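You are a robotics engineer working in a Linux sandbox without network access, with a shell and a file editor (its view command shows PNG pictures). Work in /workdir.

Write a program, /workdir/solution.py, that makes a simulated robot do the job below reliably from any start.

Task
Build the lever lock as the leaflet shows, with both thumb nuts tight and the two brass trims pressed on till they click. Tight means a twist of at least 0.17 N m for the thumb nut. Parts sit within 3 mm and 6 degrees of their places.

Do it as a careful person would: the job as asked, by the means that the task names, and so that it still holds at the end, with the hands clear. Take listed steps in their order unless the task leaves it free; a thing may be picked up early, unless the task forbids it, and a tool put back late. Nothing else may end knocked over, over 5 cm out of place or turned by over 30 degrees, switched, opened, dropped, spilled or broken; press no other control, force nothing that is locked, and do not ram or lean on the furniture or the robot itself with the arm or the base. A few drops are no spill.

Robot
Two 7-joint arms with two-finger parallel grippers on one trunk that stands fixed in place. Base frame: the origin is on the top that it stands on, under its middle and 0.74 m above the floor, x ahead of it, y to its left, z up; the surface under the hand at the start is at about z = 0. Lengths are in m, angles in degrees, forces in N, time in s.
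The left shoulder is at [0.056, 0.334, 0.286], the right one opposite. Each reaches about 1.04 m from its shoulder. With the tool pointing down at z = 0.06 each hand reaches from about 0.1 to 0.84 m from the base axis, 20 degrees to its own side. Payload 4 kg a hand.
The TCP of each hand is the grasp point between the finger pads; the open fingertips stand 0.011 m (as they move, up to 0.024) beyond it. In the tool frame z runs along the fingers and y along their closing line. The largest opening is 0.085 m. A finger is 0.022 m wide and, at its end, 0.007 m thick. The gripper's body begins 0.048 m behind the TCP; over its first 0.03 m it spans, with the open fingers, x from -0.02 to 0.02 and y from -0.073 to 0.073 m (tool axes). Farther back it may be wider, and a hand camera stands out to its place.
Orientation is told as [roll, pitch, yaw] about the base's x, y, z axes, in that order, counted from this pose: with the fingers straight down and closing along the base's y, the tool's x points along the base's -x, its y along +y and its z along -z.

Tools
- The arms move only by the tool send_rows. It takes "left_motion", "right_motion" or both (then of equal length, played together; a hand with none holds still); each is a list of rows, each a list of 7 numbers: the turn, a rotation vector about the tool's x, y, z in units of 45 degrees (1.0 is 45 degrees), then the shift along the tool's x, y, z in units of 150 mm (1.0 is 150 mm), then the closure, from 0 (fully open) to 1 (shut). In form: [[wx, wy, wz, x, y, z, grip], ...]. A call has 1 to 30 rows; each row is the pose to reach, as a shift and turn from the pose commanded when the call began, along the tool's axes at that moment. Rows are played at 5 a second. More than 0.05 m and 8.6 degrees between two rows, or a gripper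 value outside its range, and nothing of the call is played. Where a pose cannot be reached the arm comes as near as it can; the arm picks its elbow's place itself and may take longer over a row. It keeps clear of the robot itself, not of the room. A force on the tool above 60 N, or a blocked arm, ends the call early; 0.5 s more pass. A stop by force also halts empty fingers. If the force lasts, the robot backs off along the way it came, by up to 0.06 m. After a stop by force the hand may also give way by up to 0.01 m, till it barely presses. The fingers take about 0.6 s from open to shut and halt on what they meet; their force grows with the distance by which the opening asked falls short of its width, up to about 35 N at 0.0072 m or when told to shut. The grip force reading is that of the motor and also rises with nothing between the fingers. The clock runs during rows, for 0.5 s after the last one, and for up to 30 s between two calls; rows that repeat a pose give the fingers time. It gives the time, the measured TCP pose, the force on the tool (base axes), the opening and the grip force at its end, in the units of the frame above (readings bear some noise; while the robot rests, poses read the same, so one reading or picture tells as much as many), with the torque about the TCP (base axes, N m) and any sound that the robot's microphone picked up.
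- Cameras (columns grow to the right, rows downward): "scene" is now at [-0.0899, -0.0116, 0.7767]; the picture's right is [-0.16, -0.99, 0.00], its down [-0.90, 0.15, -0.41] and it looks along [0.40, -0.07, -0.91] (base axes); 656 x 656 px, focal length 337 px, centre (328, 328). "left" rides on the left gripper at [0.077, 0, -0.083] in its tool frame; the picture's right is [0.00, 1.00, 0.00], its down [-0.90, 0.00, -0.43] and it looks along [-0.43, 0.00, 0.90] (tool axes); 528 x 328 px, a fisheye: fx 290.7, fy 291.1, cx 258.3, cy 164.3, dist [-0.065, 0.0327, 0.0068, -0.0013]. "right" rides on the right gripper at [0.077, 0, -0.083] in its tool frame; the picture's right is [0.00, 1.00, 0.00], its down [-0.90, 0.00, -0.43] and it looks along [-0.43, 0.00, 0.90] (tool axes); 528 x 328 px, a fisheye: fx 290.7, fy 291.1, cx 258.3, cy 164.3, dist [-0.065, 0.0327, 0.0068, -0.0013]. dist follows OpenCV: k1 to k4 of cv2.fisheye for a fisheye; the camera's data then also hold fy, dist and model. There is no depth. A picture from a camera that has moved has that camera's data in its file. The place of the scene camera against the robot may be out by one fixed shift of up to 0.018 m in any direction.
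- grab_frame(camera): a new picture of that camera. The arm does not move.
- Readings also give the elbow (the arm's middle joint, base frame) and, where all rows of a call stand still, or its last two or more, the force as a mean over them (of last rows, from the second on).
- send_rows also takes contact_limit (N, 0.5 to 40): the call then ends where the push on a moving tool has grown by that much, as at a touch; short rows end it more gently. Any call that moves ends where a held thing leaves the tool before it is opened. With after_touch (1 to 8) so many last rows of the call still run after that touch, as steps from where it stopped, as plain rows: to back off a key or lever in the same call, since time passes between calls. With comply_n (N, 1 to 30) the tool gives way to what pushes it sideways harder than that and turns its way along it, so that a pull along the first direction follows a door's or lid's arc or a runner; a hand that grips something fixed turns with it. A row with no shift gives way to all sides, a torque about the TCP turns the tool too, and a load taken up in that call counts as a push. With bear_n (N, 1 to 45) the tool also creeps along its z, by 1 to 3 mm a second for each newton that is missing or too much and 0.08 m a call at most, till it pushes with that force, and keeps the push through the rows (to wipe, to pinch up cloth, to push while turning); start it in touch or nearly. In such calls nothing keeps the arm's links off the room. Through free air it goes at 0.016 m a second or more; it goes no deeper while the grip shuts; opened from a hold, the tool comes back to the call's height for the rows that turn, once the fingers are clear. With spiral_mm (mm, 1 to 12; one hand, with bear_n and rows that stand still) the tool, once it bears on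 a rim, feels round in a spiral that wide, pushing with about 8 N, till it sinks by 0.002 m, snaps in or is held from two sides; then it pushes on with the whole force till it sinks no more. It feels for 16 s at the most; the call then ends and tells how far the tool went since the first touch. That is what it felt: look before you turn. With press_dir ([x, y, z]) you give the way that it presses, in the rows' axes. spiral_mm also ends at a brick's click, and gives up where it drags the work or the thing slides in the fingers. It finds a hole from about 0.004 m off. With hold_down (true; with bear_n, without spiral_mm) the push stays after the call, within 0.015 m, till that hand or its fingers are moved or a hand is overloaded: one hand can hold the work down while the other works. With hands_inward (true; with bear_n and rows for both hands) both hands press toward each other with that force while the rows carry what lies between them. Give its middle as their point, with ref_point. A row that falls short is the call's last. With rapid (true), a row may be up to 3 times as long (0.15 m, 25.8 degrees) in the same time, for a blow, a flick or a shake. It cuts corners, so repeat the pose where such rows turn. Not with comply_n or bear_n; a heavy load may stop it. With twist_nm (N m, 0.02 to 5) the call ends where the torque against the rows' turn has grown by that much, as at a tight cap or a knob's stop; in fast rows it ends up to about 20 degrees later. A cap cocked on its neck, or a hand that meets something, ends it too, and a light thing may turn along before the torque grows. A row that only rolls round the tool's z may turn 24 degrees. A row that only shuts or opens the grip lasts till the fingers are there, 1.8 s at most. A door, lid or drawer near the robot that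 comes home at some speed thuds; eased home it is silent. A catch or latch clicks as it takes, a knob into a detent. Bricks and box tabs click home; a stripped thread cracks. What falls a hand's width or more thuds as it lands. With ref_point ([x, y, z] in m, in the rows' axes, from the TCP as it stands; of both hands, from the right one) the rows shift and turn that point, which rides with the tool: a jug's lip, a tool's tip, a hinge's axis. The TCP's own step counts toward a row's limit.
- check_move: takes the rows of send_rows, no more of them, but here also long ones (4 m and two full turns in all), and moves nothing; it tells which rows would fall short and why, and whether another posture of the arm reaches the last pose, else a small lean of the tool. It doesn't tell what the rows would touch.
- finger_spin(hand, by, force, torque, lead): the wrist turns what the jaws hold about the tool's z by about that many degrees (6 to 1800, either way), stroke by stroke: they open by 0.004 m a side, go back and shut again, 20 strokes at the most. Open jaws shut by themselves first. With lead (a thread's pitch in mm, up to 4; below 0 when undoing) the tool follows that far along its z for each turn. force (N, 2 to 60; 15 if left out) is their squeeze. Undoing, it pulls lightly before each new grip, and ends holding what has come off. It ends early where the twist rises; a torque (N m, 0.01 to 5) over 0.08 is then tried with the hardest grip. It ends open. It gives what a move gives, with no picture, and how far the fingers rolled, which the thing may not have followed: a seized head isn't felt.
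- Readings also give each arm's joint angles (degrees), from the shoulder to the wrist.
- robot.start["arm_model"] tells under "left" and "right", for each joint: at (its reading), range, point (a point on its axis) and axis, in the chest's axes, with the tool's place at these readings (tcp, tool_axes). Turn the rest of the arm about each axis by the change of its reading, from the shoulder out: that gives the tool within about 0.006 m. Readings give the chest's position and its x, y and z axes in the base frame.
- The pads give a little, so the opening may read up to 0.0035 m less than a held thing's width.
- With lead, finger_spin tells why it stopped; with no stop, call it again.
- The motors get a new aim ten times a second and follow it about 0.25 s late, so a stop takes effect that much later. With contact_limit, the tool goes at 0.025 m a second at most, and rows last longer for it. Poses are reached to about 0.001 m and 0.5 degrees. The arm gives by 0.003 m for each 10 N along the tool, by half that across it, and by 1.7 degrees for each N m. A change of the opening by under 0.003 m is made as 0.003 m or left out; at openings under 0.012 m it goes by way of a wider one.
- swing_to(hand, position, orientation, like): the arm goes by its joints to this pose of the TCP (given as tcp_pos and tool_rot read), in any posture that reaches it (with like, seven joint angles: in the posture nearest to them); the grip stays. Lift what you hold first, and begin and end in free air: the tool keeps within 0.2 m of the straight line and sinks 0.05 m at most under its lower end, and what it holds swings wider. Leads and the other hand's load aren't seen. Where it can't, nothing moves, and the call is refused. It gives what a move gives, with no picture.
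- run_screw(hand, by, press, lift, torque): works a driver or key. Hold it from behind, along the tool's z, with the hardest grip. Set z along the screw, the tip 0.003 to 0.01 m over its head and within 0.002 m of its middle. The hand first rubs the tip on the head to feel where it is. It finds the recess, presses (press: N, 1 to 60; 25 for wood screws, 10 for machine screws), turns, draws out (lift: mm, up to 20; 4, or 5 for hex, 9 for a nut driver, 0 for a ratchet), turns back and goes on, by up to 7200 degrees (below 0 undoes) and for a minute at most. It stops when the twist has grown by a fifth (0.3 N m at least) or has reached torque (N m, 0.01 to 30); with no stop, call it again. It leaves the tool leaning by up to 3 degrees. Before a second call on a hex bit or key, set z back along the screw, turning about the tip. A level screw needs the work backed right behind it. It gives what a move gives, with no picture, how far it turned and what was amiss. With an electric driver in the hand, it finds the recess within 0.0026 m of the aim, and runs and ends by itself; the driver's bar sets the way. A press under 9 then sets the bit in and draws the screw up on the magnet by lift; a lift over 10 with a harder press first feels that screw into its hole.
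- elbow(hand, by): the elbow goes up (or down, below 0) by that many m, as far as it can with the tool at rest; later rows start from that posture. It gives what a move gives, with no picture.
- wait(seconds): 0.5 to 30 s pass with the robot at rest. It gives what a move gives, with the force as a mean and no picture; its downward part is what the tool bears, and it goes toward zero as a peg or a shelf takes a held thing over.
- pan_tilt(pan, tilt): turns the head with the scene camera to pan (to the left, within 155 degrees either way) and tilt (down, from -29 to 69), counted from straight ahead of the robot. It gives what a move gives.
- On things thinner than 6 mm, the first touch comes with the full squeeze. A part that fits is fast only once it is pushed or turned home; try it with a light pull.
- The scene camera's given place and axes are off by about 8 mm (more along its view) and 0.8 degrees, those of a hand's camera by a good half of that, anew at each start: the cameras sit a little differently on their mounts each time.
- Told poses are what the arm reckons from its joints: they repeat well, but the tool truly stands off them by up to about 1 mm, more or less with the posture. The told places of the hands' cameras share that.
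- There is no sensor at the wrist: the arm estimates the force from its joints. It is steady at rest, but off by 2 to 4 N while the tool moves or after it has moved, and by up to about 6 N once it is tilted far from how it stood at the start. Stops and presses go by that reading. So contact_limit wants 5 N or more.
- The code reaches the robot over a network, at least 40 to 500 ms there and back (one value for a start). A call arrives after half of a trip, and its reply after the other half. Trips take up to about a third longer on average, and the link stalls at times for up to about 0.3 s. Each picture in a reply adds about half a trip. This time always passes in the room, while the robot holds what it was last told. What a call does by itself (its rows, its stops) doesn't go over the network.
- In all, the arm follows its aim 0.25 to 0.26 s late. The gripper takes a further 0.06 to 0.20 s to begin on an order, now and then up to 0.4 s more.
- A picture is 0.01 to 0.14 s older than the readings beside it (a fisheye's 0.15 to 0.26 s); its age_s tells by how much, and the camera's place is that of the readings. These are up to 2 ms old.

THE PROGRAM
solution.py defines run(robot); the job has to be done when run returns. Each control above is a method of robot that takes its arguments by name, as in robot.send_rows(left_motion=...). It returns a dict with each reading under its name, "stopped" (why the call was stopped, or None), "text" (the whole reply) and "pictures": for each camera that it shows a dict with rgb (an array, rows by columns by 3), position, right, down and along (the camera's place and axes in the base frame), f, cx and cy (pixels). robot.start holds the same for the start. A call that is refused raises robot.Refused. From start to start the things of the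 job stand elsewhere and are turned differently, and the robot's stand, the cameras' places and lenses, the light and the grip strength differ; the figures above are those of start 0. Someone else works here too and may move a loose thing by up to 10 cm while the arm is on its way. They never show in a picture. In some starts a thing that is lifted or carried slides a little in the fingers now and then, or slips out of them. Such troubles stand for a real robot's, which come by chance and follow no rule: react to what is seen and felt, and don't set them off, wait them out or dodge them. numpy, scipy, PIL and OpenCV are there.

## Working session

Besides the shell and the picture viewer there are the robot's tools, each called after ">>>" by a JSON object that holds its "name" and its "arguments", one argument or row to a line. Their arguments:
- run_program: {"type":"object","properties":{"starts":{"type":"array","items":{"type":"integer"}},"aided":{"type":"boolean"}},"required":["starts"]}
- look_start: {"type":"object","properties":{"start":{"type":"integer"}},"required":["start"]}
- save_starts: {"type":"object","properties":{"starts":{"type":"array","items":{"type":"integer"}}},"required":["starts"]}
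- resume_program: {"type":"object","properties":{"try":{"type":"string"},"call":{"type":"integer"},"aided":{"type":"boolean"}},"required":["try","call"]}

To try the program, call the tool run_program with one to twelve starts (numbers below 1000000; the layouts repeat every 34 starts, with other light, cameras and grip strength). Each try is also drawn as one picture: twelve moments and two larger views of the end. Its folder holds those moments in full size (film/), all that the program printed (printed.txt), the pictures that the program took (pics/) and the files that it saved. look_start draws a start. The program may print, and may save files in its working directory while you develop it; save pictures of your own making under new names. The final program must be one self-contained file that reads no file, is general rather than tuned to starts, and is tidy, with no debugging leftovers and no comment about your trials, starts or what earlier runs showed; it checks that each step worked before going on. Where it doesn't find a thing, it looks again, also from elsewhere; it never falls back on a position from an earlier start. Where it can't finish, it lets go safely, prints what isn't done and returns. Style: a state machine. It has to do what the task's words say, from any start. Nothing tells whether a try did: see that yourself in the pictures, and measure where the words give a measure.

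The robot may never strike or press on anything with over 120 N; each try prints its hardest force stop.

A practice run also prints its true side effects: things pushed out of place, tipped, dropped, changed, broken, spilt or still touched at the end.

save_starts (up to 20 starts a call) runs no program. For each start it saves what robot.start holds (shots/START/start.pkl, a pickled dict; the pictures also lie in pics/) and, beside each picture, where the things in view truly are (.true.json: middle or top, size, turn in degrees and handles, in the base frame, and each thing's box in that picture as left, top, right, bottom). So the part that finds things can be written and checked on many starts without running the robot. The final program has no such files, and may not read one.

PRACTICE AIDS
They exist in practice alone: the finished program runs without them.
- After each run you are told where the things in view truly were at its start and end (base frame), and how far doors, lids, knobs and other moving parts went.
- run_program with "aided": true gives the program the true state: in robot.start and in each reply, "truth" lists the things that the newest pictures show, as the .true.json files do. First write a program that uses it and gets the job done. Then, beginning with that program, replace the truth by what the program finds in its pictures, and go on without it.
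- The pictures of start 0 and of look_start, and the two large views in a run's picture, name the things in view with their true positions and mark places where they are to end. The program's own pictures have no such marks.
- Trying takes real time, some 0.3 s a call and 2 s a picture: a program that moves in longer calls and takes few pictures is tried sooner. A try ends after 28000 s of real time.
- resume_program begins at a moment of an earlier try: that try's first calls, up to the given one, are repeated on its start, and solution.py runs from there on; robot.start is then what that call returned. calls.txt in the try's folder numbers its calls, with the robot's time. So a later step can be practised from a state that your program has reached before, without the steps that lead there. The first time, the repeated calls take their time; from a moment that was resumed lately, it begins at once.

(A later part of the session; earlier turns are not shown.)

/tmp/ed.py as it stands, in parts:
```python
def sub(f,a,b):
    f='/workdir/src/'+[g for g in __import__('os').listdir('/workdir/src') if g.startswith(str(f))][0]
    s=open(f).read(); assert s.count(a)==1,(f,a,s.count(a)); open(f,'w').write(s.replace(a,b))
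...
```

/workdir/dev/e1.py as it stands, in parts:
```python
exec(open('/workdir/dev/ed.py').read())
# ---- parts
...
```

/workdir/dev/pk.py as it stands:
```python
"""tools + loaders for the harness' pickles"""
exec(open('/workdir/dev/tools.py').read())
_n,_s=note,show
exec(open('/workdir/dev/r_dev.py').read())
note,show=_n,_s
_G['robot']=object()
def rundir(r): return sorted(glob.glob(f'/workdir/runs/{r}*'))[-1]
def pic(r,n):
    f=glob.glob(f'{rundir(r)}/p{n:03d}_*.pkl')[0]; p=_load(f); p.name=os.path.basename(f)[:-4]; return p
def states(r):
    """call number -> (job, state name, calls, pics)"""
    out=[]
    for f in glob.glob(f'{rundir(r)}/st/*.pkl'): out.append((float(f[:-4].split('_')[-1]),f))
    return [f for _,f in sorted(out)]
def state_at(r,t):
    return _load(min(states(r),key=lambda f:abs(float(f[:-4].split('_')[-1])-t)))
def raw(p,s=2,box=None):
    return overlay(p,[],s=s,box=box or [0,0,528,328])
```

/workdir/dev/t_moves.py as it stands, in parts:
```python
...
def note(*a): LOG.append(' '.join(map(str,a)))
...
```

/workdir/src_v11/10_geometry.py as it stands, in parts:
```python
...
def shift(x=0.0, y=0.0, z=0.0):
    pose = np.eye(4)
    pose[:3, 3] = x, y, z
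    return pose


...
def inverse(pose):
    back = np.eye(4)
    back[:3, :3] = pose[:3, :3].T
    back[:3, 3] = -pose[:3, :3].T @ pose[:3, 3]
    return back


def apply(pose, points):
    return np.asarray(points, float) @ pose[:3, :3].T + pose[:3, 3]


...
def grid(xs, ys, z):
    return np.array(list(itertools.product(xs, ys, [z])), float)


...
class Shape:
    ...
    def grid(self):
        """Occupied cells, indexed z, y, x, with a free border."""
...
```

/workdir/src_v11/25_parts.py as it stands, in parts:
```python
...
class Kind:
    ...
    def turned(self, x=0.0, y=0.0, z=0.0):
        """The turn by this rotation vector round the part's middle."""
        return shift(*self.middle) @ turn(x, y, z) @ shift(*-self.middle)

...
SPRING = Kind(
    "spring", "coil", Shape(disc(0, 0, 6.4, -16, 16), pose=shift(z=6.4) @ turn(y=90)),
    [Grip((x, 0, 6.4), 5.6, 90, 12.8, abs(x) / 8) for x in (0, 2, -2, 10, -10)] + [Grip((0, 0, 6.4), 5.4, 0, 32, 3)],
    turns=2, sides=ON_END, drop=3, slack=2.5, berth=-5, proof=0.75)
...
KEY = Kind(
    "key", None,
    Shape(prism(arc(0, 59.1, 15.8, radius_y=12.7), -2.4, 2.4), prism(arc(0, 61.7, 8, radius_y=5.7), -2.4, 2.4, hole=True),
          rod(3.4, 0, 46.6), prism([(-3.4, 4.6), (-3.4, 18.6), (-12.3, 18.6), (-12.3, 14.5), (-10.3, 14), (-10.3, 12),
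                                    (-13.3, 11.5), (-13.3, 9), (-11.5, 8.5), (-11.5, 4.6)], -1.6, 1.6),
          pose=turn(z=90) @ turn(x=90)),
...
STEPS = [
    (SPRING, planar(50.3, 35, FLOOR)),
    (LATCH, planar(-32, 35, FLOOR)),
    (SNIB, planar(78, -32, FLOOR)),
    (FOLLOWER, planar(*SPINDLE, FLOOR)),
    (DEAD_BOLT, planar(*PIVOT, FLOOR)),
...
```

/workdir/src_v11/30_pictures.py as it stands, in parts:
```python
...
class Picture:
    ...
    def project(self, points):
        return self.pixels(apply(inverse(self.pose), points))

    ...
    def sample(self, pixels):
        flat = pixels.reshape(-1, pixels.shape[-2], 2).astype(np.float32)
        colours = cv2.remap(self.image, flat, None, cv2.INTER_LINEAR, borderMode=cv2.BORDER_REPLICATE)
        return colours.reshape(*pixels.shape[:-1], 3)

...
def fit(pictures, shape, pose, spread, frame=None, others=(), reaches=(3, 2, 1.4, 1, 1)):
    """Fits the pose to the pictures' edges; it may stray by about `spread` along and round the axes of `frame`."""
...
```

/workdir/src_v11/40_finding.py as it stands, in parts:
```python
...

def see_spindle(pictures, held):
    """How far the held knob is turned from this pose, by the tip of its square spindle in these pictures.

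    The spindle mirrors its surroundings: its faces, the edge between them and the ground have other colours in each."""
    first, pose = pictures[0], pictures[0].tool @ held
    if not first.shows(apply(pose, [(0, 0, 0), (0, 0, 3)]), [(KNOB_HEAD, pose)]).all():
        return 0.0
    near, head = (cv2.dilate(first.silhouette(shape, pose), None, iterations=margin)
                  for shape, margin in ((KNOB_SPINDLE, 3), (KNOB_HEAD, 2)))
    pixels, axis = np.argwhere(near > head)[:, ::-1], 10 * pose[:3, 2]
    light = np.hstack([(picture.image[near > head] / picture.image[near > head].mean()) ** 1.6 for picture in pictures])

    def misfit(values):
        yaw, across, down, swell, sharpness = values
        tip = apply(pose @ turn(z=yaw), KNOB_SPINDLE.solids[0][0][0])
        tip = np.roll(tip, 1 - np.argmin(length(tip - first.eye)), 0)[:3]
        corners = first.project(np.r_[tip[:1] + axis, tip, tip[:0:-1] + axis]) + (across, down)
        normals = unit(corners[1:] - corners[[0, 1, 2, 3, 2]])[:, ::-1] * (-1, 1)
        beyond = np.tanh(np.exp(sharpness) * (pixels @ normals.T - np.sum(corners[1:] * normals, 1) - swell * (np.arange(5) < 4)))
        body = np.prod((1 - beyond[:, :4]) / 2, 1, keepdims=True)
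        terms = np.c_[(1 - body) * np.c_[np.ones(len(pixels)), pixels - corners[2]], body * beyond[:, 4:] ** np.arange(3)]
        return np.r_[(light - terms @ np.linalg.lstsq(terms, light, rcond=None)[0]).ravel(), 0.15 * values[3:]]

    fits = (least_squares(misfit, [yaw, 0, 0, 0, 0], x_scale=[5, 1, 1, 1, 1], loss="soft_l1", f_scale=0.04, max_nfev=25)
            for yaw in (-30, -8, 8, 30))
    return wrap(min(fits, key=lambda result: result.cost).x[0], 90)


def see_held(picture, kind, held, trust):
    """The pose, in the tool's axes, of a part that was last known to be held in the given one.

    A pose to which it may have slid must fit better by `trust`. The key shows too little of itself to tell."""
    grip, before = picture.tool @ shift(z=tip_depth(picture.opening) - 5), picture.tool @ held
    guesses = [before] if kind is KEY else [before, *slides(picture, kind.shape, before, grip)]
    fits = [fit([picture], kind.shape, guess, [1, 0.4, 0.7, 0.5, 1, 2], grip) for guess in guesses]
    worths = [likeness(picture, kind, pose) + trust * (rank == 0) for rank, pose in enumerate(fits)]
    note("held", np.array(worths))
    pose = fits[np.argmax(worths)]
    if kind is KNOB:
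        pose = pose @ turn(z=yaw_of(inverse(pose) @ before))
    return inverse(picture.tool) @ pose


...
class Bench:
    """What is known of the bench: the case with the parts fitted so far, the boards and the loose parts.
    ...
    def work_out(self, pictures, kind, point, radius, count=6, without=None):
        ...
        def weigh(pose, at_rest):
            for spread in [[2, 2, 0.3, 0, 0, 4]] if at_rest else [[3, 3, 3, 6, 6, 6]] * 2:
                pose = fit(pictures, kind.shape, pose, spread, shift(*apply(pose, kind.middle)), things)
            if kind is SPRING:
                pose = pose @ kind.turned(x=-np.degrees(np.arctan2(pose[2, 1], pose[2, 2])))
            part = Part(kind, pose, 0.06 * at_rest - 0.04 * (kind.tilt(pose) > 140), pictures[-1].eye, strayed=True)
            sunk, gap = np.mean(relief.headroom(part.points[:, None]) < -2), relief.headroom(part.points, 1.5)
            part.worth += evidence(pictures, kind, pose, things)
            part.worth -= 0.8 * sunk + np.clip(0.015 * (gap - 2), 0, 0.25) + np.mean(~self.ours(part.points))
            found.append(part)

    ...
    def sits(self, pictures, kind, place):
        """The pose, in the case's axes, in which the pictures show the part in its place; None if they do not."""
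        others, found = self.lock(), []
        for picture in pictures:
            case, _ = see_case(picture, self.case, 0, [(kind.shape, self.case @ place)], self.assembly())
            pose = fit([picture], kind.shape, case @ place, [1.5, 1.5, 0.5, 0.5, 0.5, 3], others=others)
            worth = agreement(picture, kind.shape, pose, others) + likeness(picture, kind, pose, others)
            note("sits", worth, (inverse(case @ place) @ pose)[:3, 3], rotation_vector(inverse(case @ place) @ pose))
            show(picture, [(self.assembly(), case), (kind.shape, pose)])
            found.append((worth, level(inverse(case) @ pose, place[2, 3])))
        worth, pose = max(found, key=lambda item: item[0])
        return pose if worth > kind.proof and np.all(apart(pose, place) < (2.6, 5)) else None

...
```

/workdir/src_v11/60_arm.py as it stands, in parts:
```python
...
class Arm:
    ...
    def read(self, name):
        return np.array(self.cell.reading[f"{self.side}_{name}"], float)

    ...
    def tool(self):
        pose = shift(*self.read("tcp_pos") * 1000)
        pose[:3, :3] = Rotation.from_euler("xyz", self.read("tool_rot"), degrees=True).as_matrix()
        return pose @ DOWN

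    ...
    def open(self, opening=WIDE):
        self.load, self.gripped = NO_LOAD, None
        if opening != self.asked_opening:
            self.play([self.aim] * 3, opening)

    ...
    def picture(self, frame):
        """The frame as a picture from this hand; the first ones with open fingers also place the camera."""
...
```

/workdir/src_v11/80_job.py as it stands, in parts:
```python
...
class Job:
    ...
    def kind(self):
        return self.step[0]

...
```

View /workdir/v/m.png

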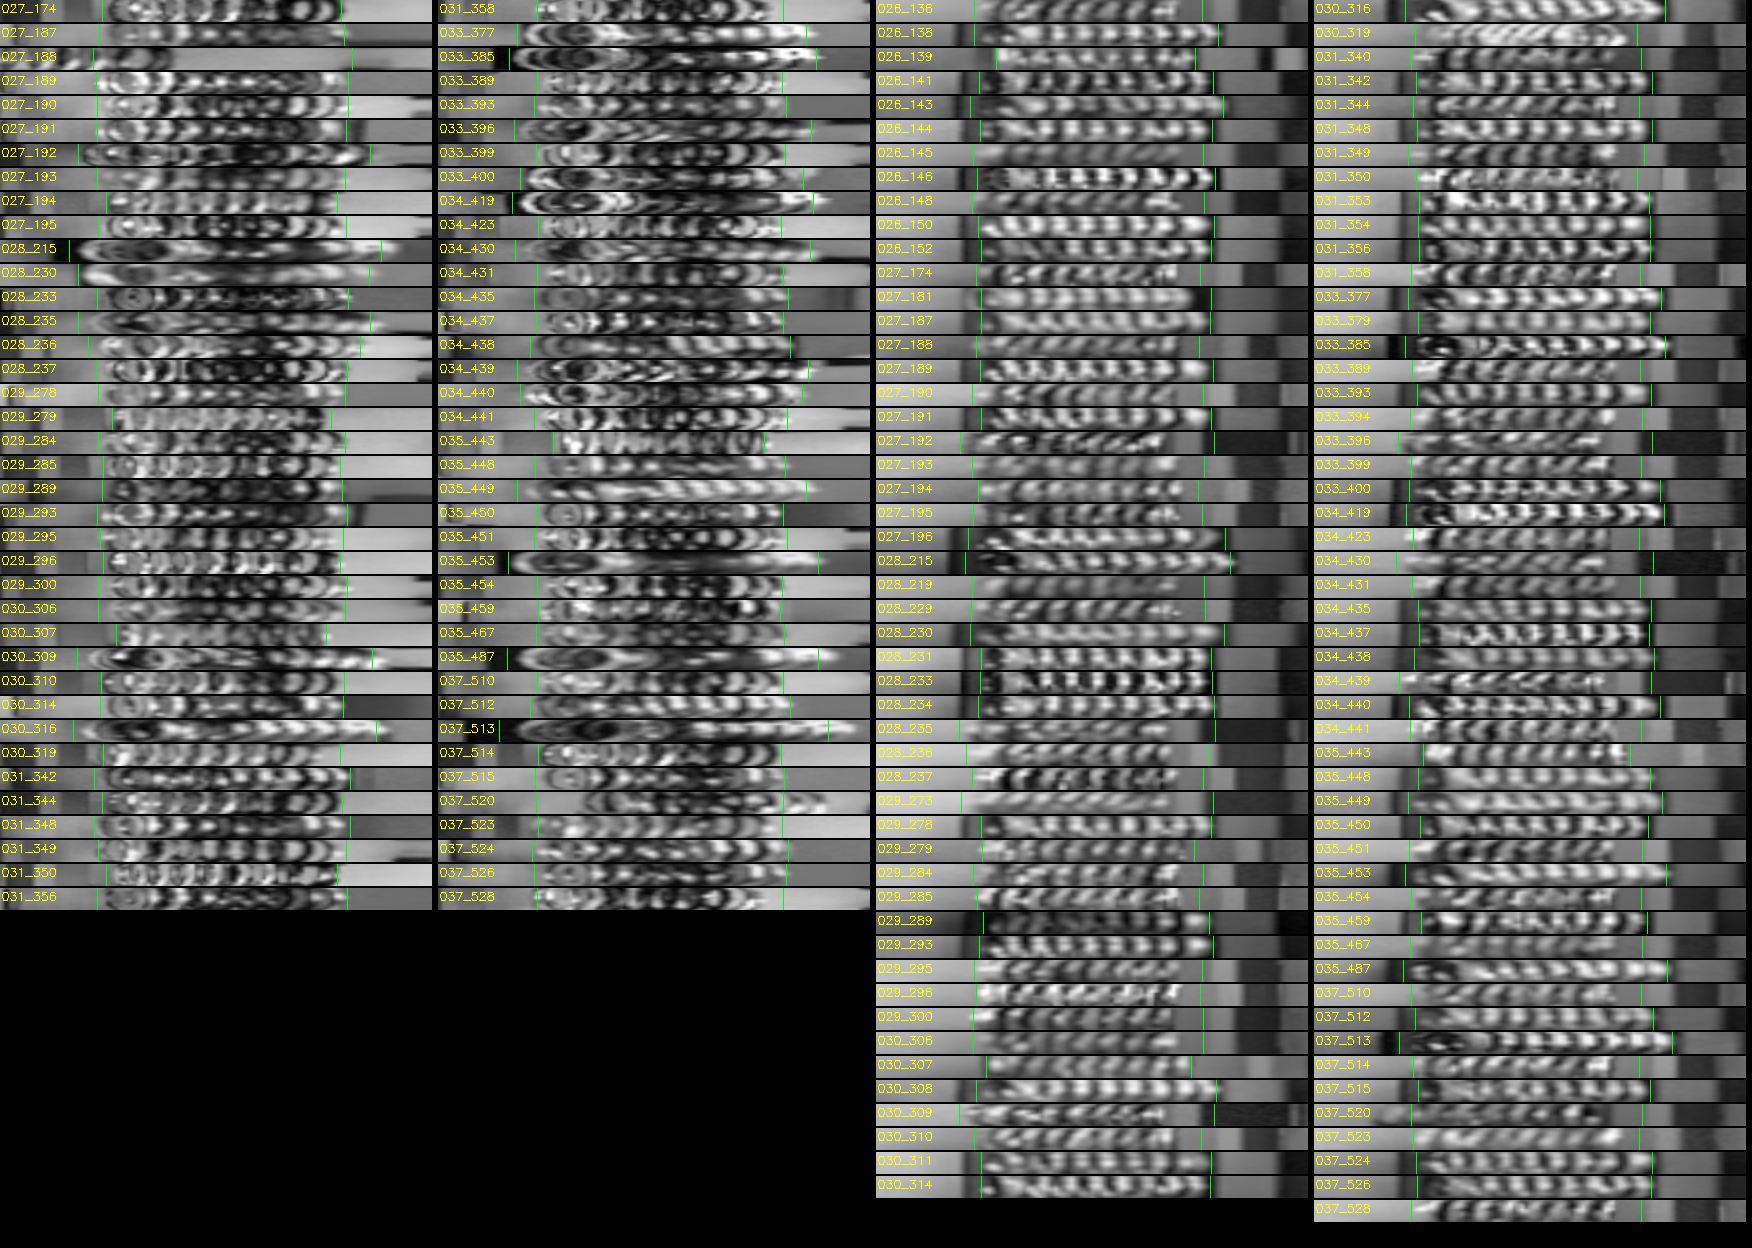

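```bash
cd /workdir && export OMP_NUM_THREADS=1 && cat > dev/t_spr5.py <<'EOF'
exec(open('/workdir/dev/t_spr4.py').read().split("if __name__")[0])
H=[h for h in H if h[0]!='027_188']
def coil_slide(picture, pose, lo=0.02, hi=0.05, w=3.5, face=0.0, sig=1.5, deg=1):
    along, across = np.arange(-40, 40, 0.25), np.linspace(-w, w, 15)
    pixels = picture.project(apply(pose, grid(along, across, 12.8)))
    light = np.log(picture.sample(pixels.reshape(len(along), -1, 2)).mean(2) + 20)
    trend = np.vander(across, deg+1)
    wiry = np.interp(np.std(light - light @ trend @ np.linalg.pinv(trend), 1), (lo, hi), (-1, 1))
    x, y, z = apply(inverse(pose), picture.eye)
    end = np.sign(x) * 16
    ext = sorted([end, end + 12.8 * (end - x) / z * -1]) if abs(x) > 16 else [0, 0]
    slides = np.arange(-10, 10.1, 0.25)
    t = along - slides[:, None]
    template = np.where(abs(t) < 16, 1, np.where((t > ext[0]) & (t < ext[1]), face, -1))
    sc = template @ wiry
    return slides[np.argmax(sc)], (sc.max() - sc[40]) / 4
if __name__=='__main__':
  for lo,hi in ((0.01,0.03),(0.015,0.04),(0.02,0.05),(0.03,0.07)):
    for w in (3,4):
      for face in (0,0.5,1):
        txt=''
        for D in H,S:
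            r=np.array([coil_slide(p,pose,lo,hi,w,face) for n,p,pose in D]); bad=np.array([n=='037_520' for n,_,_ in D])
            txt+=' | mean %.2f sd %.2f max %.2f gain max %.1f  520: %.2f %.1f'%(r[~bad,0].mean(),r[~bad,0].std(),abs(r[~bad,0]).max(),r[~bad,1].max(),*r[bad][0])
        print(lo,hi,w,face,txt)
EOF
python dev/t_spr5.py
```

```text
0.01 0.03 3 0  | mean -0.42 sd 1.52 max 6.75 gain max 9.8  520: 6.00 11.2 | mean -0.48 sd 1.25 max 7.25 gain max 6.0  520: -6.50 13.3
0.01 0.03 3 0.5  | mean -0.25 sd 1.34 max 5.25 gain max 9.6  520: 6.00 16.8 | mean -0.73 sd 1.46 max 7.50 gain max 10.7  520: -6.50 18.3
0.01 0.03 3 1  | mean -0.42 sd 1.51 max 6.75 gain max 9.4  520: 6.00 22.4 | mean -1.45 sd 1.94 max 7.50 gain max 16.6  520: -6.50 23.3
0.01 0.03 4 0  | mean -0.96 sd 2.90 max 9.00 gain max 9.8  520: 5.50 8.2 | mean -1.52 sd 2.41 max 10.00 gain max 12.6  520: -6.50 12.6
0.01 0.03 4 0.5  | mean -1.16 sd 2.59 max 9.25 gain max 9.8  520: 5.50 12.3 | mean -1.73 sd 2.43 max 10.00 gain max 19.1  520: -6.50 17.5
0.01 0.03 4 1  | mean -1.18 sd 2.62 max 9.25 gain max 9.8  520: 5.75 16.4 | mean -2.19 sd 2.55 max 10.00 gain max 25.7  520: -6.50 22.5
0.015 0.04 3 0  | mean -0.07 sd 1.34 max 6.50 gain max 9.7  520: 6.00 11.6 | mean -0.04 sd 0.69 max 2.75 gain max 7.4  520: -6.50 13.7
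0.015 0.04 3 0.5  | mean 0.01 sd 1.63 max 9.00 gain max 9.1  520: 6.00 17.5 | mean -0.24 sd 1.08 max 7.25 gain max 7.1  520: -6.50 18.7
0.015 0.04 3 1  | mean -0.10 sd 1.29 max 6.50 gain max 8.6  520: 6.00 23.3 | mean -1.31 sd 1.88 max 7.50 gain max 9.6  520: -6.50 23.7
0.015 0.04 4 0  | mean -0.65 sd 1.98 max 8.25 gain max 10.7  520: 5.50 10.0 | mean -0.96 sd 2.25 max 10.00 gain max 13.4  520: -6.50 13.5
0.015 0.04 4 0.5  | mean -0.50 sd 1.79 max 7.75 gain max 10.7  520: 5.50 14.9 | mean -1.28 sd 2.36 max 10.00 gain max 20.1  520: -6.50 18.5
0.015 0.04 4 1  | mean -0.48 sd 2.22 max 8.50 gain max 10.6  520: 5.50 19.9 | mean -1.96 sd 2.44 max 10.00 gain max 26.8  520: -6.50 23.5
0.02 0.05 3 0  | mean -0.02 sd 1.17 max 5.75 gain max 9.0  520: 6.75 11.8 | mean 0.10 sd 0.67 max 2.50 gain max 7.9  520: -6.25 13.9
0.02 0.05 3 0.5  | mean 0.02 sd 1.21 max 6.00 gain max 8.0  520: 6.75 17.8 | mean 0.03 sd 0.70 max 2.50 gain max 7.3  520: -6.25 18.9
0.02 0.05 3 1  | mean 0.05 sd 1.19 max 6.00 gain max 7.4  520: 6.75 23.8 | mean -1.30 sd 2.06 max 7.50 gain max 6.7  520: -6.25 23.9
0.02 0.05 4 0  | mean -0.21 sd 1.86 max 7.75 gain max 10.8  520: 5.75 10.9 | mean -0.54 sd 2.01 max 10.00 gain max 14.2  520: -6.25 13.8
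0.02 0.05 4 0.5  | mean -0.29 sd 1.85 max 7.75 gain max 10.6  520: 5.75 16.3 | mean -0.81 sd 2.24 max 10.00 gain max 21.3  520: -6.25 18.8
0.02 0.05 4 1  | mean -0.27 sd 1.86 max 7.75 gain max 10.3  520: 5.75 21.8 | mean -1.74 sd 2.44 max 10.00 gain max 28.3  520: -6.25 23.8
0.03 0.07 3 0  | mean 0.28 sd 1.78 max 8.50 gain max 8.1  520: 6.50 12.0 | mean 0.21 sd 0.67 max 2.50 gain max 7.2  520: -6.25 13.7
0.03 0.07 3 0.5  | mean 0.27 sd 1.40 max 6.75 gain max 9.6  520: 6.75 17.7 | mean 0.15 sd 0.67 max 2.50 gain max 6.0  520: -6.25 18.6
0.03 0.07 3 1  | mean 0.33 sd 1.37 max 6.75 gain max 12.3  520: 6.75 23.4 | mean -0.87 sd 1.88 max 6.75 gain max 5.7  520: -6.25 23.5
0.03 0.07 4 0  | mean -0.10 sd 1.63 max 8.00 gain max 10.3  520: 6.00 11.1 | mean -0.15 sd 1.67 max 10.00 gain max 15.5  520: -6.25 13.7
0.03 0.07 4 0.5  | mean -0.03 sd 1.60 max 7.75 gain max 9.5  520: 6.00 16.7 | mean -0.32 sd 1.82 max 10.00 gain max 23.2  520: -6.25 18.7
0.03 0.07 4 1  | mean 0.02 sd 1.61 max 7.75 gain max 8.7  520: 6.25 22.3 | mean -1.41 sd 2.27 max 10.00 gain max 31.0  520: -6.25 23.7
```

```bash
cd /workdir && export OMP_NUM_THREADS=1 && cat > /tmp/a.py <<'EOF'
exec(open('/workdir/dev/t_spr5.py').read().split("if __name__")[0])
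for w in (2,2.5,3):
  for lo,hi in ((0.01,0.03),(0.015,0.04),(0.02,0.05)):
    for D in H,S:
        r=[(n,*coil_slide(p,pose,lo,hi,w,0.5),apply(inverse(pose),p.eye)) for n,p,pose in D]
        print(w,lo,hi,'sd %.2f'%np.median([abs(x[1]) for x in r]),' '.join('%s %.1f/%.0f(%d)'%(n[4:],s,g,np.degrees(np.arctan2(e[0],e[2]))) for n,s,g,e in r if abs(s)>1.5))
EOF
python /tmp/a.py
```

```text
Traceback (most recent call last):
  File "/tmp/a.py", line 1, in <module>
    exec(open('/workdir/dev/t_spr5.py').read().split("if __name__")[0])
    ~~~~^^^^^^^^^^^^^^^^^^^^^^^^^^^^^^^^^^^^^^^^^^^^^^^^^^^^^^^^^^^^^^^
  File "<string>", line 1
    exec(open('/workdir/dev/t_spr4.py').read().split("
                                                     ^
SyntaxError: unterminated string literal (detected at line 1)
```

```bash
cd /workdir && export OMP_NUM_THREADS=1 && sed -i '1s/.*/exec(open("\/workdir\/dev\/t_spr5.py").read().rsplit("if __name__",1)[0])/' /tmp/a.py && python /tmp/a.py
```

```text
2 0.01 0.03 sd 0.50 187 5.0/4(-32) 230 -4.0/1(-50) 235 2.5/1(-50) 319 -2.5/5(-29) 430 2.2/0(-50) 513 -4.0/0(-58) 520 6.5/19(-34) 523 -1.8/4(-32) 528 -2.5/7(-33)
2 0.01 0.03 sd 0.25 181 -2.5/4(-25) 349 -3.8/6(28) 423 -1.8/5(23) 520 -6.2/19(26)
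2 0.015 0.04 sd 0.50 187 5.0/7(-32) 235 2.5/1(-50) 319 -2.5/5(-29) 396 5.8/0(-51) 430 2.5/1(-50) 520 6.5/19(-34) 528 -2.5/6(-33)
2 0.015 0.04 sd 0.50 181 -1.8/3(-25) 349 -1.8/2(28) 423 -1.8/5(23) 520 -6.2/17(26)
2 0.02 0.05 sd 0.50 187 5.0/8(-32) 235 2.5/2(-50) 319 -2.5/4(-29) 396 5.8/0(-51) 419 2.0/1(-52) 430 8.5/3(-50) 439 9.8/1(-49) 520 6.5/17(-34) 528 -2.8/6(-33)
2 0.02 0.05 sd 0.25 181 -1.8/3(-25) 284 2.0/2(25) 520 -6.2/12(26)
2.5 0.01 0.03 sd 0.50 187 5.2/3(-32) 230 -4.2/0(-50) 235 6.0/0(-50) 430 2.8/0(-50) 440 -2.0/0(-47) 513 -3.8/0(-58) 520 6.5/18(-34) 523 -1.8/4(-32) 528 -2.5/8(-33)
2.5 0.01 0.03 sd 0.50 181 -3.0/5(-25) 193 -2.8/4(26) 349 -3.8/7(28) 399 -2.5/2(25) 423 -1.8/4(23) 520 -6.5/19(26)
2.5 0.015 0.04 sd 0.50 187 5.2/5(-32) 235 2.5/0(-50) 358 -1.8/5(-33) 430 2.2/1(-50) 513 -2.2/0(-58) 520 6.8/19(-34) 523 -1.8/5(-32) 528 -2.5/7(-33)
2.5 0.015 0.04 sd 0.50 181 -2.5/5(-25) 349 -3.0/3(28) 423 -1.8/5(23) 520 -6.2/19(26)
2.5 0.02 0.05 sd 0.50 187 5.2/8(-32) 235 2.5/0(-50) 309 2.8/2(-51) 319 -2.2/3(-29) 358 -1.8/5(-33) 396 5.8/0(-51) 430 4.2/1(-50) 520 6.8/19(-34) 523 -1.8/5(-32) 528 -2.8/7(-33)
2.5 0.02 0.05 sd 0.25 181 -2.5/4(-25) 284 1.8/2(25) 423 -1.8/5(23) 520 -6.2/19(26)
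3 0.01 0.03 sd 0.50 187 5.2/2(-32) 230 -4.5/0(-50) 235 -3.8/0(-50) 319 -2.5/0(-29) 358 -1.8/4(-33) 430 -3.2/0(-50) 440 -2.0/0(-47) 513 3.8/0(-58) 520 6.0/17(-34) 523 -2.0/4(-32) 528 -2.8/10(-33)
3 0.01 0.03 sd 0.50 174 -3.5/1(21) 181 -2.2/6(-25) 190 -3.0/1(25) 193 -3.0/6(26) 300 -3.2/4(25) 349 -3.8/9(28) 396 -7.5/11(37) 399 -2.8/3(25) 423 -3.5/5(23) 430 2.8/3(38) 439 -3.8/4(36) 467 -3.2/0(26) 513 -6.8/0(-44) 514 -3.5/6(23) 520 -6.5/18(26) 523 -2.2/2(23)
3 0.015 0.04 sd 0.50 187 5.2/4(-32) 235 -1.8/0(-50) 358 -1.8/5(-33) 396 9.0/0(-51) 419 -5.8/0(-52) 430 2.2/0(-50) 513 -2.5/0(-58) 520 6.0/17(-34) 523 -1.8/5(-32) 528 -2.8/9(-33)
3 0.015 0.04 sd 0.50 181 -2.8/7(-25) 193 -2.2/4(26) 349 -3.5/5(28) 396 -7.2/3(37) 423 -1.8/4(23) 514 -3.0/3(23) 520 -6.5/19(26)
3 0.02 0.05 sd 0.50 187 5.2/6(-32) 358 -1.8/5(-33) 419 -6.0/0(-52) 430 3.0/1(-50) 520 6.8/18(-34) 523 -1.8/5(-32) 528 -2.8/8(-33)
3 0.02 0.05 sd 0.25 181 -2.5/7(-25) 349 -1.8/2(28) 423 -1.8/4(23) 520 -6.2/19(26)
```

```bash
cd /workdir && export OMP_NUM_THREADS=1 && cat dev/ed.py && python - <<'EOF'
exec(open('/workdir/dev/ed.py').read())
sub(40,'''def see_spindle(pictures, held):''','''def see_coil(picture, pose):
    """The pose of the spring, slid along its axis if the picture clearly shows its curved wires over another stretch."""
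    x, y, z = apply(inverse(pose), picture.eye) - SPRING.middle
    along, across = np.arange(-160, 160) / 4, np.linspace(-2.5, 2.5, 15)
    ridge = apply(pose @ SPRING.turned(x=np.degrees(np.arctan2(-y, z))), grid(along, across, 12.8))
    light = np.log(picture.sample(picture.project(ridge).reshape(len(along), -1, 2)).mean(2) + 20)
    wiry = np.interp(np.sqrt(np.polyfit(across, light.T, 1, full=True)[1] / len(across)), (0.015, 0.04), (-1, 1))
    mouth = 12.8 * max(abs(x) - 16, 0) / np.hypot(y, z)

    def score(slide):
        toward_eye = np.sign(x) * (along - slide)
        return np.select([toward_eye < -16, toward_eye < 16, toward_eye < 16 + mouth], [-1, 1, 0.5], -1) @ wiry / 4

    slide = max(along[abs(along) <= 10], key=score)
    note("coil", slide, score(slide) - score(0))
    return pose @ shift(x=slide) if score(slide) > score(0) + 9 else pose


def see_spindle(pictures, held):''')
sub(40,'''    guesses = [before] if kind is KEY else [before, *slides(picture, kind.shape, before, grip)]
''','''    if kind is SPRING:
        before = see_coil(picture, before)
    guesses = [before] if kind is KEY else [before, *slides(picture, kind.shape, before, grip)]
''')
sub(40,'''            pose = fit([picture], kind.shape, case @ place, [1.5, 1.5, 0.5, 0.5, 0.5, 3], others=others)
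''','''            pose = see_coil(picture, case @ place) if kind is SPRING else case @ place
            pose = fit([picture], kind.shape, pose, [1.5, 1.5, 0.5, 0.5, 0.5, 3], others=others)
''')
EOF
cat > dev/t_spr6.py <<'EOF'
exec(open('/workdir/dev/t_spr4.py').read().split("if __name__")[0])
H=[h for h in H if h[0]!='027_188']
for off in (0,-7,-5,-3.5,3.5,5,7):
    e=[]
    for n,p,pose in H:
        if off and n=='037_520': continue
        got=p.tool@see_held(p,SPRING,inverse(p.tool)@pose@shift(x=off),0.25)
        e.append((inverse(pose)@got)[0,3])
        if not off and abs(e[-1])>1: print('  ',n,e[-1])
    e=np.abs(e); print('held',off,'<1: %d <2: %d <3: %d of %d'%((e<1).sum(),(e<2).sum(),(e<3).sum(),len(e)))
rej=[]
for n,p,pose in S:
    b=Bench(pose@inverse(STEPS[0][1]),None)
    if b.sits([p],*STEPS[0]) is None: rej.append(n)
print('rejected',rej)
for off in (-6,-4.5,-3.5):
    e=np.abs([(inverse(pose)@see_coil(p,pose@shift(x=-off)))[0,3] for n,p,pose in S]); print('seat',off,(e<2).sum(),len(e))
EOF
python dev/t_spr6.py
```

```text
def sub(f,a,b):
    f='/workdir/src/'+[g for g in __import__('os').listdir('/workdir/src') if g.startswith(str(f))][0]
    s=open(f).read(); assert s.count(a)==1,(f,a,s.count(a)); open(f,'w').write(s.replace(a,b))
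def cut(f,a,b,new):
    "replaces from the start of a up to (not including) b"
    f='/workdir/src/'+[g for g in __import__('os').listdir('/workdir/src') if g.startswith(str(f))][0]
    s=open(f).read(); assert s.count(a)==1,(f,a,s.count(a)); i=s.index(a); j=s.index(b,i+1) if b else len(s); open(f,'w').write(s[:i]+new+s[j:])
   037_520 7.371951609853738
held 0 <1: 74 <2: 74 <3: 74 of 75
held -7 <1: 56 <2: 62 <3: 67 of 74
held -5 <1: 53 <2: 60 <3: 61 of 74
held -3.5 <1: 34 <2: 37 <3: 40 of 74
held 3.5 <1: 38 <2: 43 <3: 46 of 74
held 5 <1: 50 <2: 62 <3: 64 of 74
held 7 <1: 50 <2: 62 <3: 67 of 74
rejected ['029_289', '037_520']
seat -6 97 101
seat -4.5 92 101
seat -3.5 77 101
```

```bash
cd /workdir && python - <<'EOF'
import json,numpy as np
np.set_printoptions(precision=1,suppress=True,linewidth=200)
for l in open('/workdir/runs/037_start520/aims.txt'):
    a=json.loads(l)
    if 70<=a[0]<=90: print(a[0],a[1],a[2],np.array(a[3])[:3,3],np.array(a[4])[:3,3],np.array(a[5]),a[6])
EOF
awk '/^#(7[2-9]|8[0-6]) /{f=1} /^#87 /{f=0} f' runs/037_start520/text.txt | grep -e '^#' -e stopped -e time_s -e right_tcp -e right_joint -e right_elbow | cut -c1-230; grep -e "^7[0-9] " -e "^8[0-6] " runs/037_start520/log.txt | cut -c1-330
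```

```text
70 left False [400.4  28.   94.4] [400.2  27.6  94.4] [ 41.   35.1  -0.1 100.9  -0.8  44.9 139.4] [-4.0, -1.4, -1.8]
72 right False [ 480.  -327.4  340.1] [ 480.  -327.   340.1] [  0.8  14.9   0.6  82.9   0.1  82.2 -41.3] [-0.4, 1.4, -0.6]
73 left False [400.4  28.  140. ] [400.8  27.4 140.1] [ 40.4  30.8  -0.8  98.1  -0.2  51.9 138.9] [-3.4, 0.1, -0.8]
81 right True [142.  265.4 140. ] [160.  258.  144.8] [ 76.8  42.  -11.2  77.5  16.3  54.1 131. ] [0.0, -1.7, 0.3]
82 right True [160.2 257.8 164.8] [160.3 257.9 147.1] [ 76.8  41.8 -11.3  77.4  16.3  54.4 131.1] [-0.3, -0.7, -0.3]
84 right True [141.  264.2 140. ] [160.3 257.9 146.8] [ 76.8  41.8 -11.3  77.4  16.3  54.4 131.1] [-0.4, -0.8, -0.3]
85 right True [160.5 257.7 166.8] [160.3 257.9 146.8] [ 76.8  41.8 -11.3  77.4  16.3  54.4 131.1] [-0.3, -0.8, -0.4]
87 left False [359.9 327.9 340.1] [359.6 327.8 340. ] [  4.3  -1.6   3.9 102.    0.2  79.3 138.7] [-3.3, -2.0, -0.2]
89 left False [134.9 272.9 140. ] [135.  273.1 139.4] [ 36.3  21.2  -2.3 135.5   1.2  59.4  -0.4] [-1.3, -0.8, 0.0]
90 left False [134.9 272.9  75.9] [135.1 272.9  76. ] [ 37.8  33.4  -0.4 138.4   1.   44.3   0.1] [-2.2, -0.8, -0.1]
#72 send_rows {}
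time_s: 202.9
right_tcp_pos: [0.48, -0.327, 0.3401]
right_joint angles: [0.8, 14.9, 0.6, 82.9, 0.1, 82.2, -41.3]
right_elbow: [0.169, -0.3342, 0.692]
#73 send_rows {}
time_s: 204.1
right_tcp_pos: [0.4801, -0.3269, 0.34]
right_joint angles: [0.8, 14.9, 0.6, 82.8, 0.1, 82.2, -41.3]
right_elbow: [0.169, -0.3342, 0.692]
#74 swing_to {'hand': 'left', 'position': [0.35993525208918936, 0.3279491289472501, 0.34010025587587117], 'orientation': [-0.0065428294780120674, -0.0035357458992140815, 40.95170019928745], 'like': [0.15724851252079258, -1.2553406
time_s: 207.2
right_tcp_pos: [0.48, -0.3269, 0.3401]
right_joint angles: [0.8, 14.9, 0.6, 82.9, 0.1, 82.2, -41.3]
right_elbow: [0.169, -0.3342, 0.692]
#75 swing_to {'hand': 'right', 'position': [0.45448627555661175, 0.0102730272223464, 0.24771340231198843], 'orientation': [5.338472726039606, -0.1688054439582057, -85.85239609675082], 'like': [42.84520636110834, 28.455828476339413
time_s: 212.7
right_tcp_pos: [0.4545, 0.0103, 0.2477]
right_joint angles: [41.3, 28.6, -2.1, 79.8, 4.7, 67.7, 49.6]
right_elbow: [0.2151, -0.2011, 0.6549]
#77 swing_to {'hand': 'right', 'position': [0.32992335249498816, 0.1653256795846655, 0.1956015175555413], 'orientation': [5.402356903697902, -5.337842156583328, -17.91229725980069], 'like': [63.09520636110834, 35.305828476339414, 
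time_s: 216.3
right_tcp_pos: [0.3295, 0.1655, 0.1952]
right_joint angles: [62.5, 35.4, -2.0, 78.5, 6.3, 60.2, 95.4]
right_elbow: [0.177, -0.117, 0.6291]
#79 swing_to {'hand': 'right', 'position': [0.2421277589865822, 0.2241086226503907, 0.16776809615457672], 'orientation': [3.4655961355274134, -7.983287754526251, 16.212329540068872], 'like': [73.69520636110835, 38.70582847633941, 
time_s: 218.6
right_tcp_pos: [0.2421, 0.2244, 0.1672]
right_joint angles: [72.3, 38.9, -3.8, 77.8, 9.1, 56.5, 117.0]
right_elbow: [0.145, -0.0801, 0.6141]
#81 send_rows {'contact_limit': 15}
time_s: 223.3
right_tcp_pos: [0.16, 0.258, 0.1448]
right_joint angles: [76.8, 42.0, -11.2, 77.5, 16.3, 54.1, 131.0]
right_elbow: [0.129, -0.0578, 0.6001]
#82 send_rows {}
time_s: 224.2
right_tcp_pos: [0.1603, 0.2579, 0.1471]
right_joint angles: [76.8, 41.8, -11.3, 77.4, 16.3, 54.4, 131.1]
right_elbow: [0.1291, -0.0589, 0.5999]
#84 send_rows {'contact_limit': 15}
time_s: 255.3
right_tcp_pos: [0.1603, 0.2579, 0.1468]
right_joint angles: [76.8, 41.8, -11.3, 77.4, 16.3, 54.4, 131.1]
right_elbow: [0.1291, -0.0589, 0.5999]
#85 send_rows {}
time_s: 256.2
right_tcp_pos: [0.1603, 0.2579, 0.1468]
right_joint angles: [76.8, 41.8, -11.3, 77.4, 16.3, 54.4, 131.1]
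right_elbow: [0.1291, -0.0589, 0.5999]
#86 swing_to {'hand': 'right', 'position': [0.11532307293986013, -0.21240812476626775, 0.4800712707261377], 'orientation': [-0.002104194357506117, 0.004285885763115092, 15.251287952755558], 'like': [64.1523332206791, -22.702497325
time_s: 261.5
right_tcp_pos: [0.115, -0.2125, 0.4799]
right_joint angles: [65.0, -22.8, 0.2, 91.2, 0.2, 111.5, 130.7]
right_elbow: [-0.0039, -0.4801, 0.6739]
70 179s >> inspect 1
71 179s sits 1.68 [0.25 -0.34 -0.10] [-0.05 -0.17 -0.29]
71 179s >> accept 1
71 179s >> note_done 1
71 179s >> choose 2
71 179s plan snib right 10.63 True 10.00 10.00 9.68 0.95 28.00 0.00
71 179s cpu 21.36
71 179s >> approach 2
75 213s REFUSED swing_to swing_to was refused: it found no way there; nothing moved {'hand': 'right', 'position': [0.142, 0.265, 0.14], 'orientation': [0.0, -10.0, 50.701], 'like': [84.89, 42.012, -0.018, 77.257, 7.065, 52.641, 141.904]}
77 216s REFUSED swing_to swing_to was refused: it found no way there; nothing moved {'hand': 'right', 'position': [0.142, 0.265, 0.14], 'orientation': [0.0, -10.0, 50.701], 'like': [84.89, 42.012, -0.018, 77.257, 7.065, 52.641, 141.904]}
79 219s REFUSED swing_to swing_to was refused: it found no way there; nothing moved {'hand': 'right', 'position': [0.142, 0.265, 0.14], 'orientation': [0.0, -10.0, 50.701], 'like': [84.89, 42.012, -0.018, 77.257, 7.065, 52.641, 141.904]}
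81 223s TROUBLE approach the right arm was stopped on its way
81 223s >> recover 2
82 224s >> choose 2
82 224s plan snib right 12.43 True 10.00 10.00 9.68 0.95 28.00 0.00
82 224s cpu 29.96
82 224s >> approach 2
82 224s REFUSED swing_to swing_to was refused: it found no way there; nothing moved {'hand': 'right', 'position': [0.141, 0.264, 0.14], 'orientation': [0.0, -10.0, 50.701], 'like': [84.984, 41.85, -0.018, 77.585, 7.097, 52.486, 141.776]}
84 255s TROUBLE approach the right arm was stopped on its way
84 255s >> recover 2
86 262s >> choose 2
86 262s plan snib left 11.24 False 36.00 36.00 3.59 3.16 21.60 0.00
86 262s >> approach 2
```

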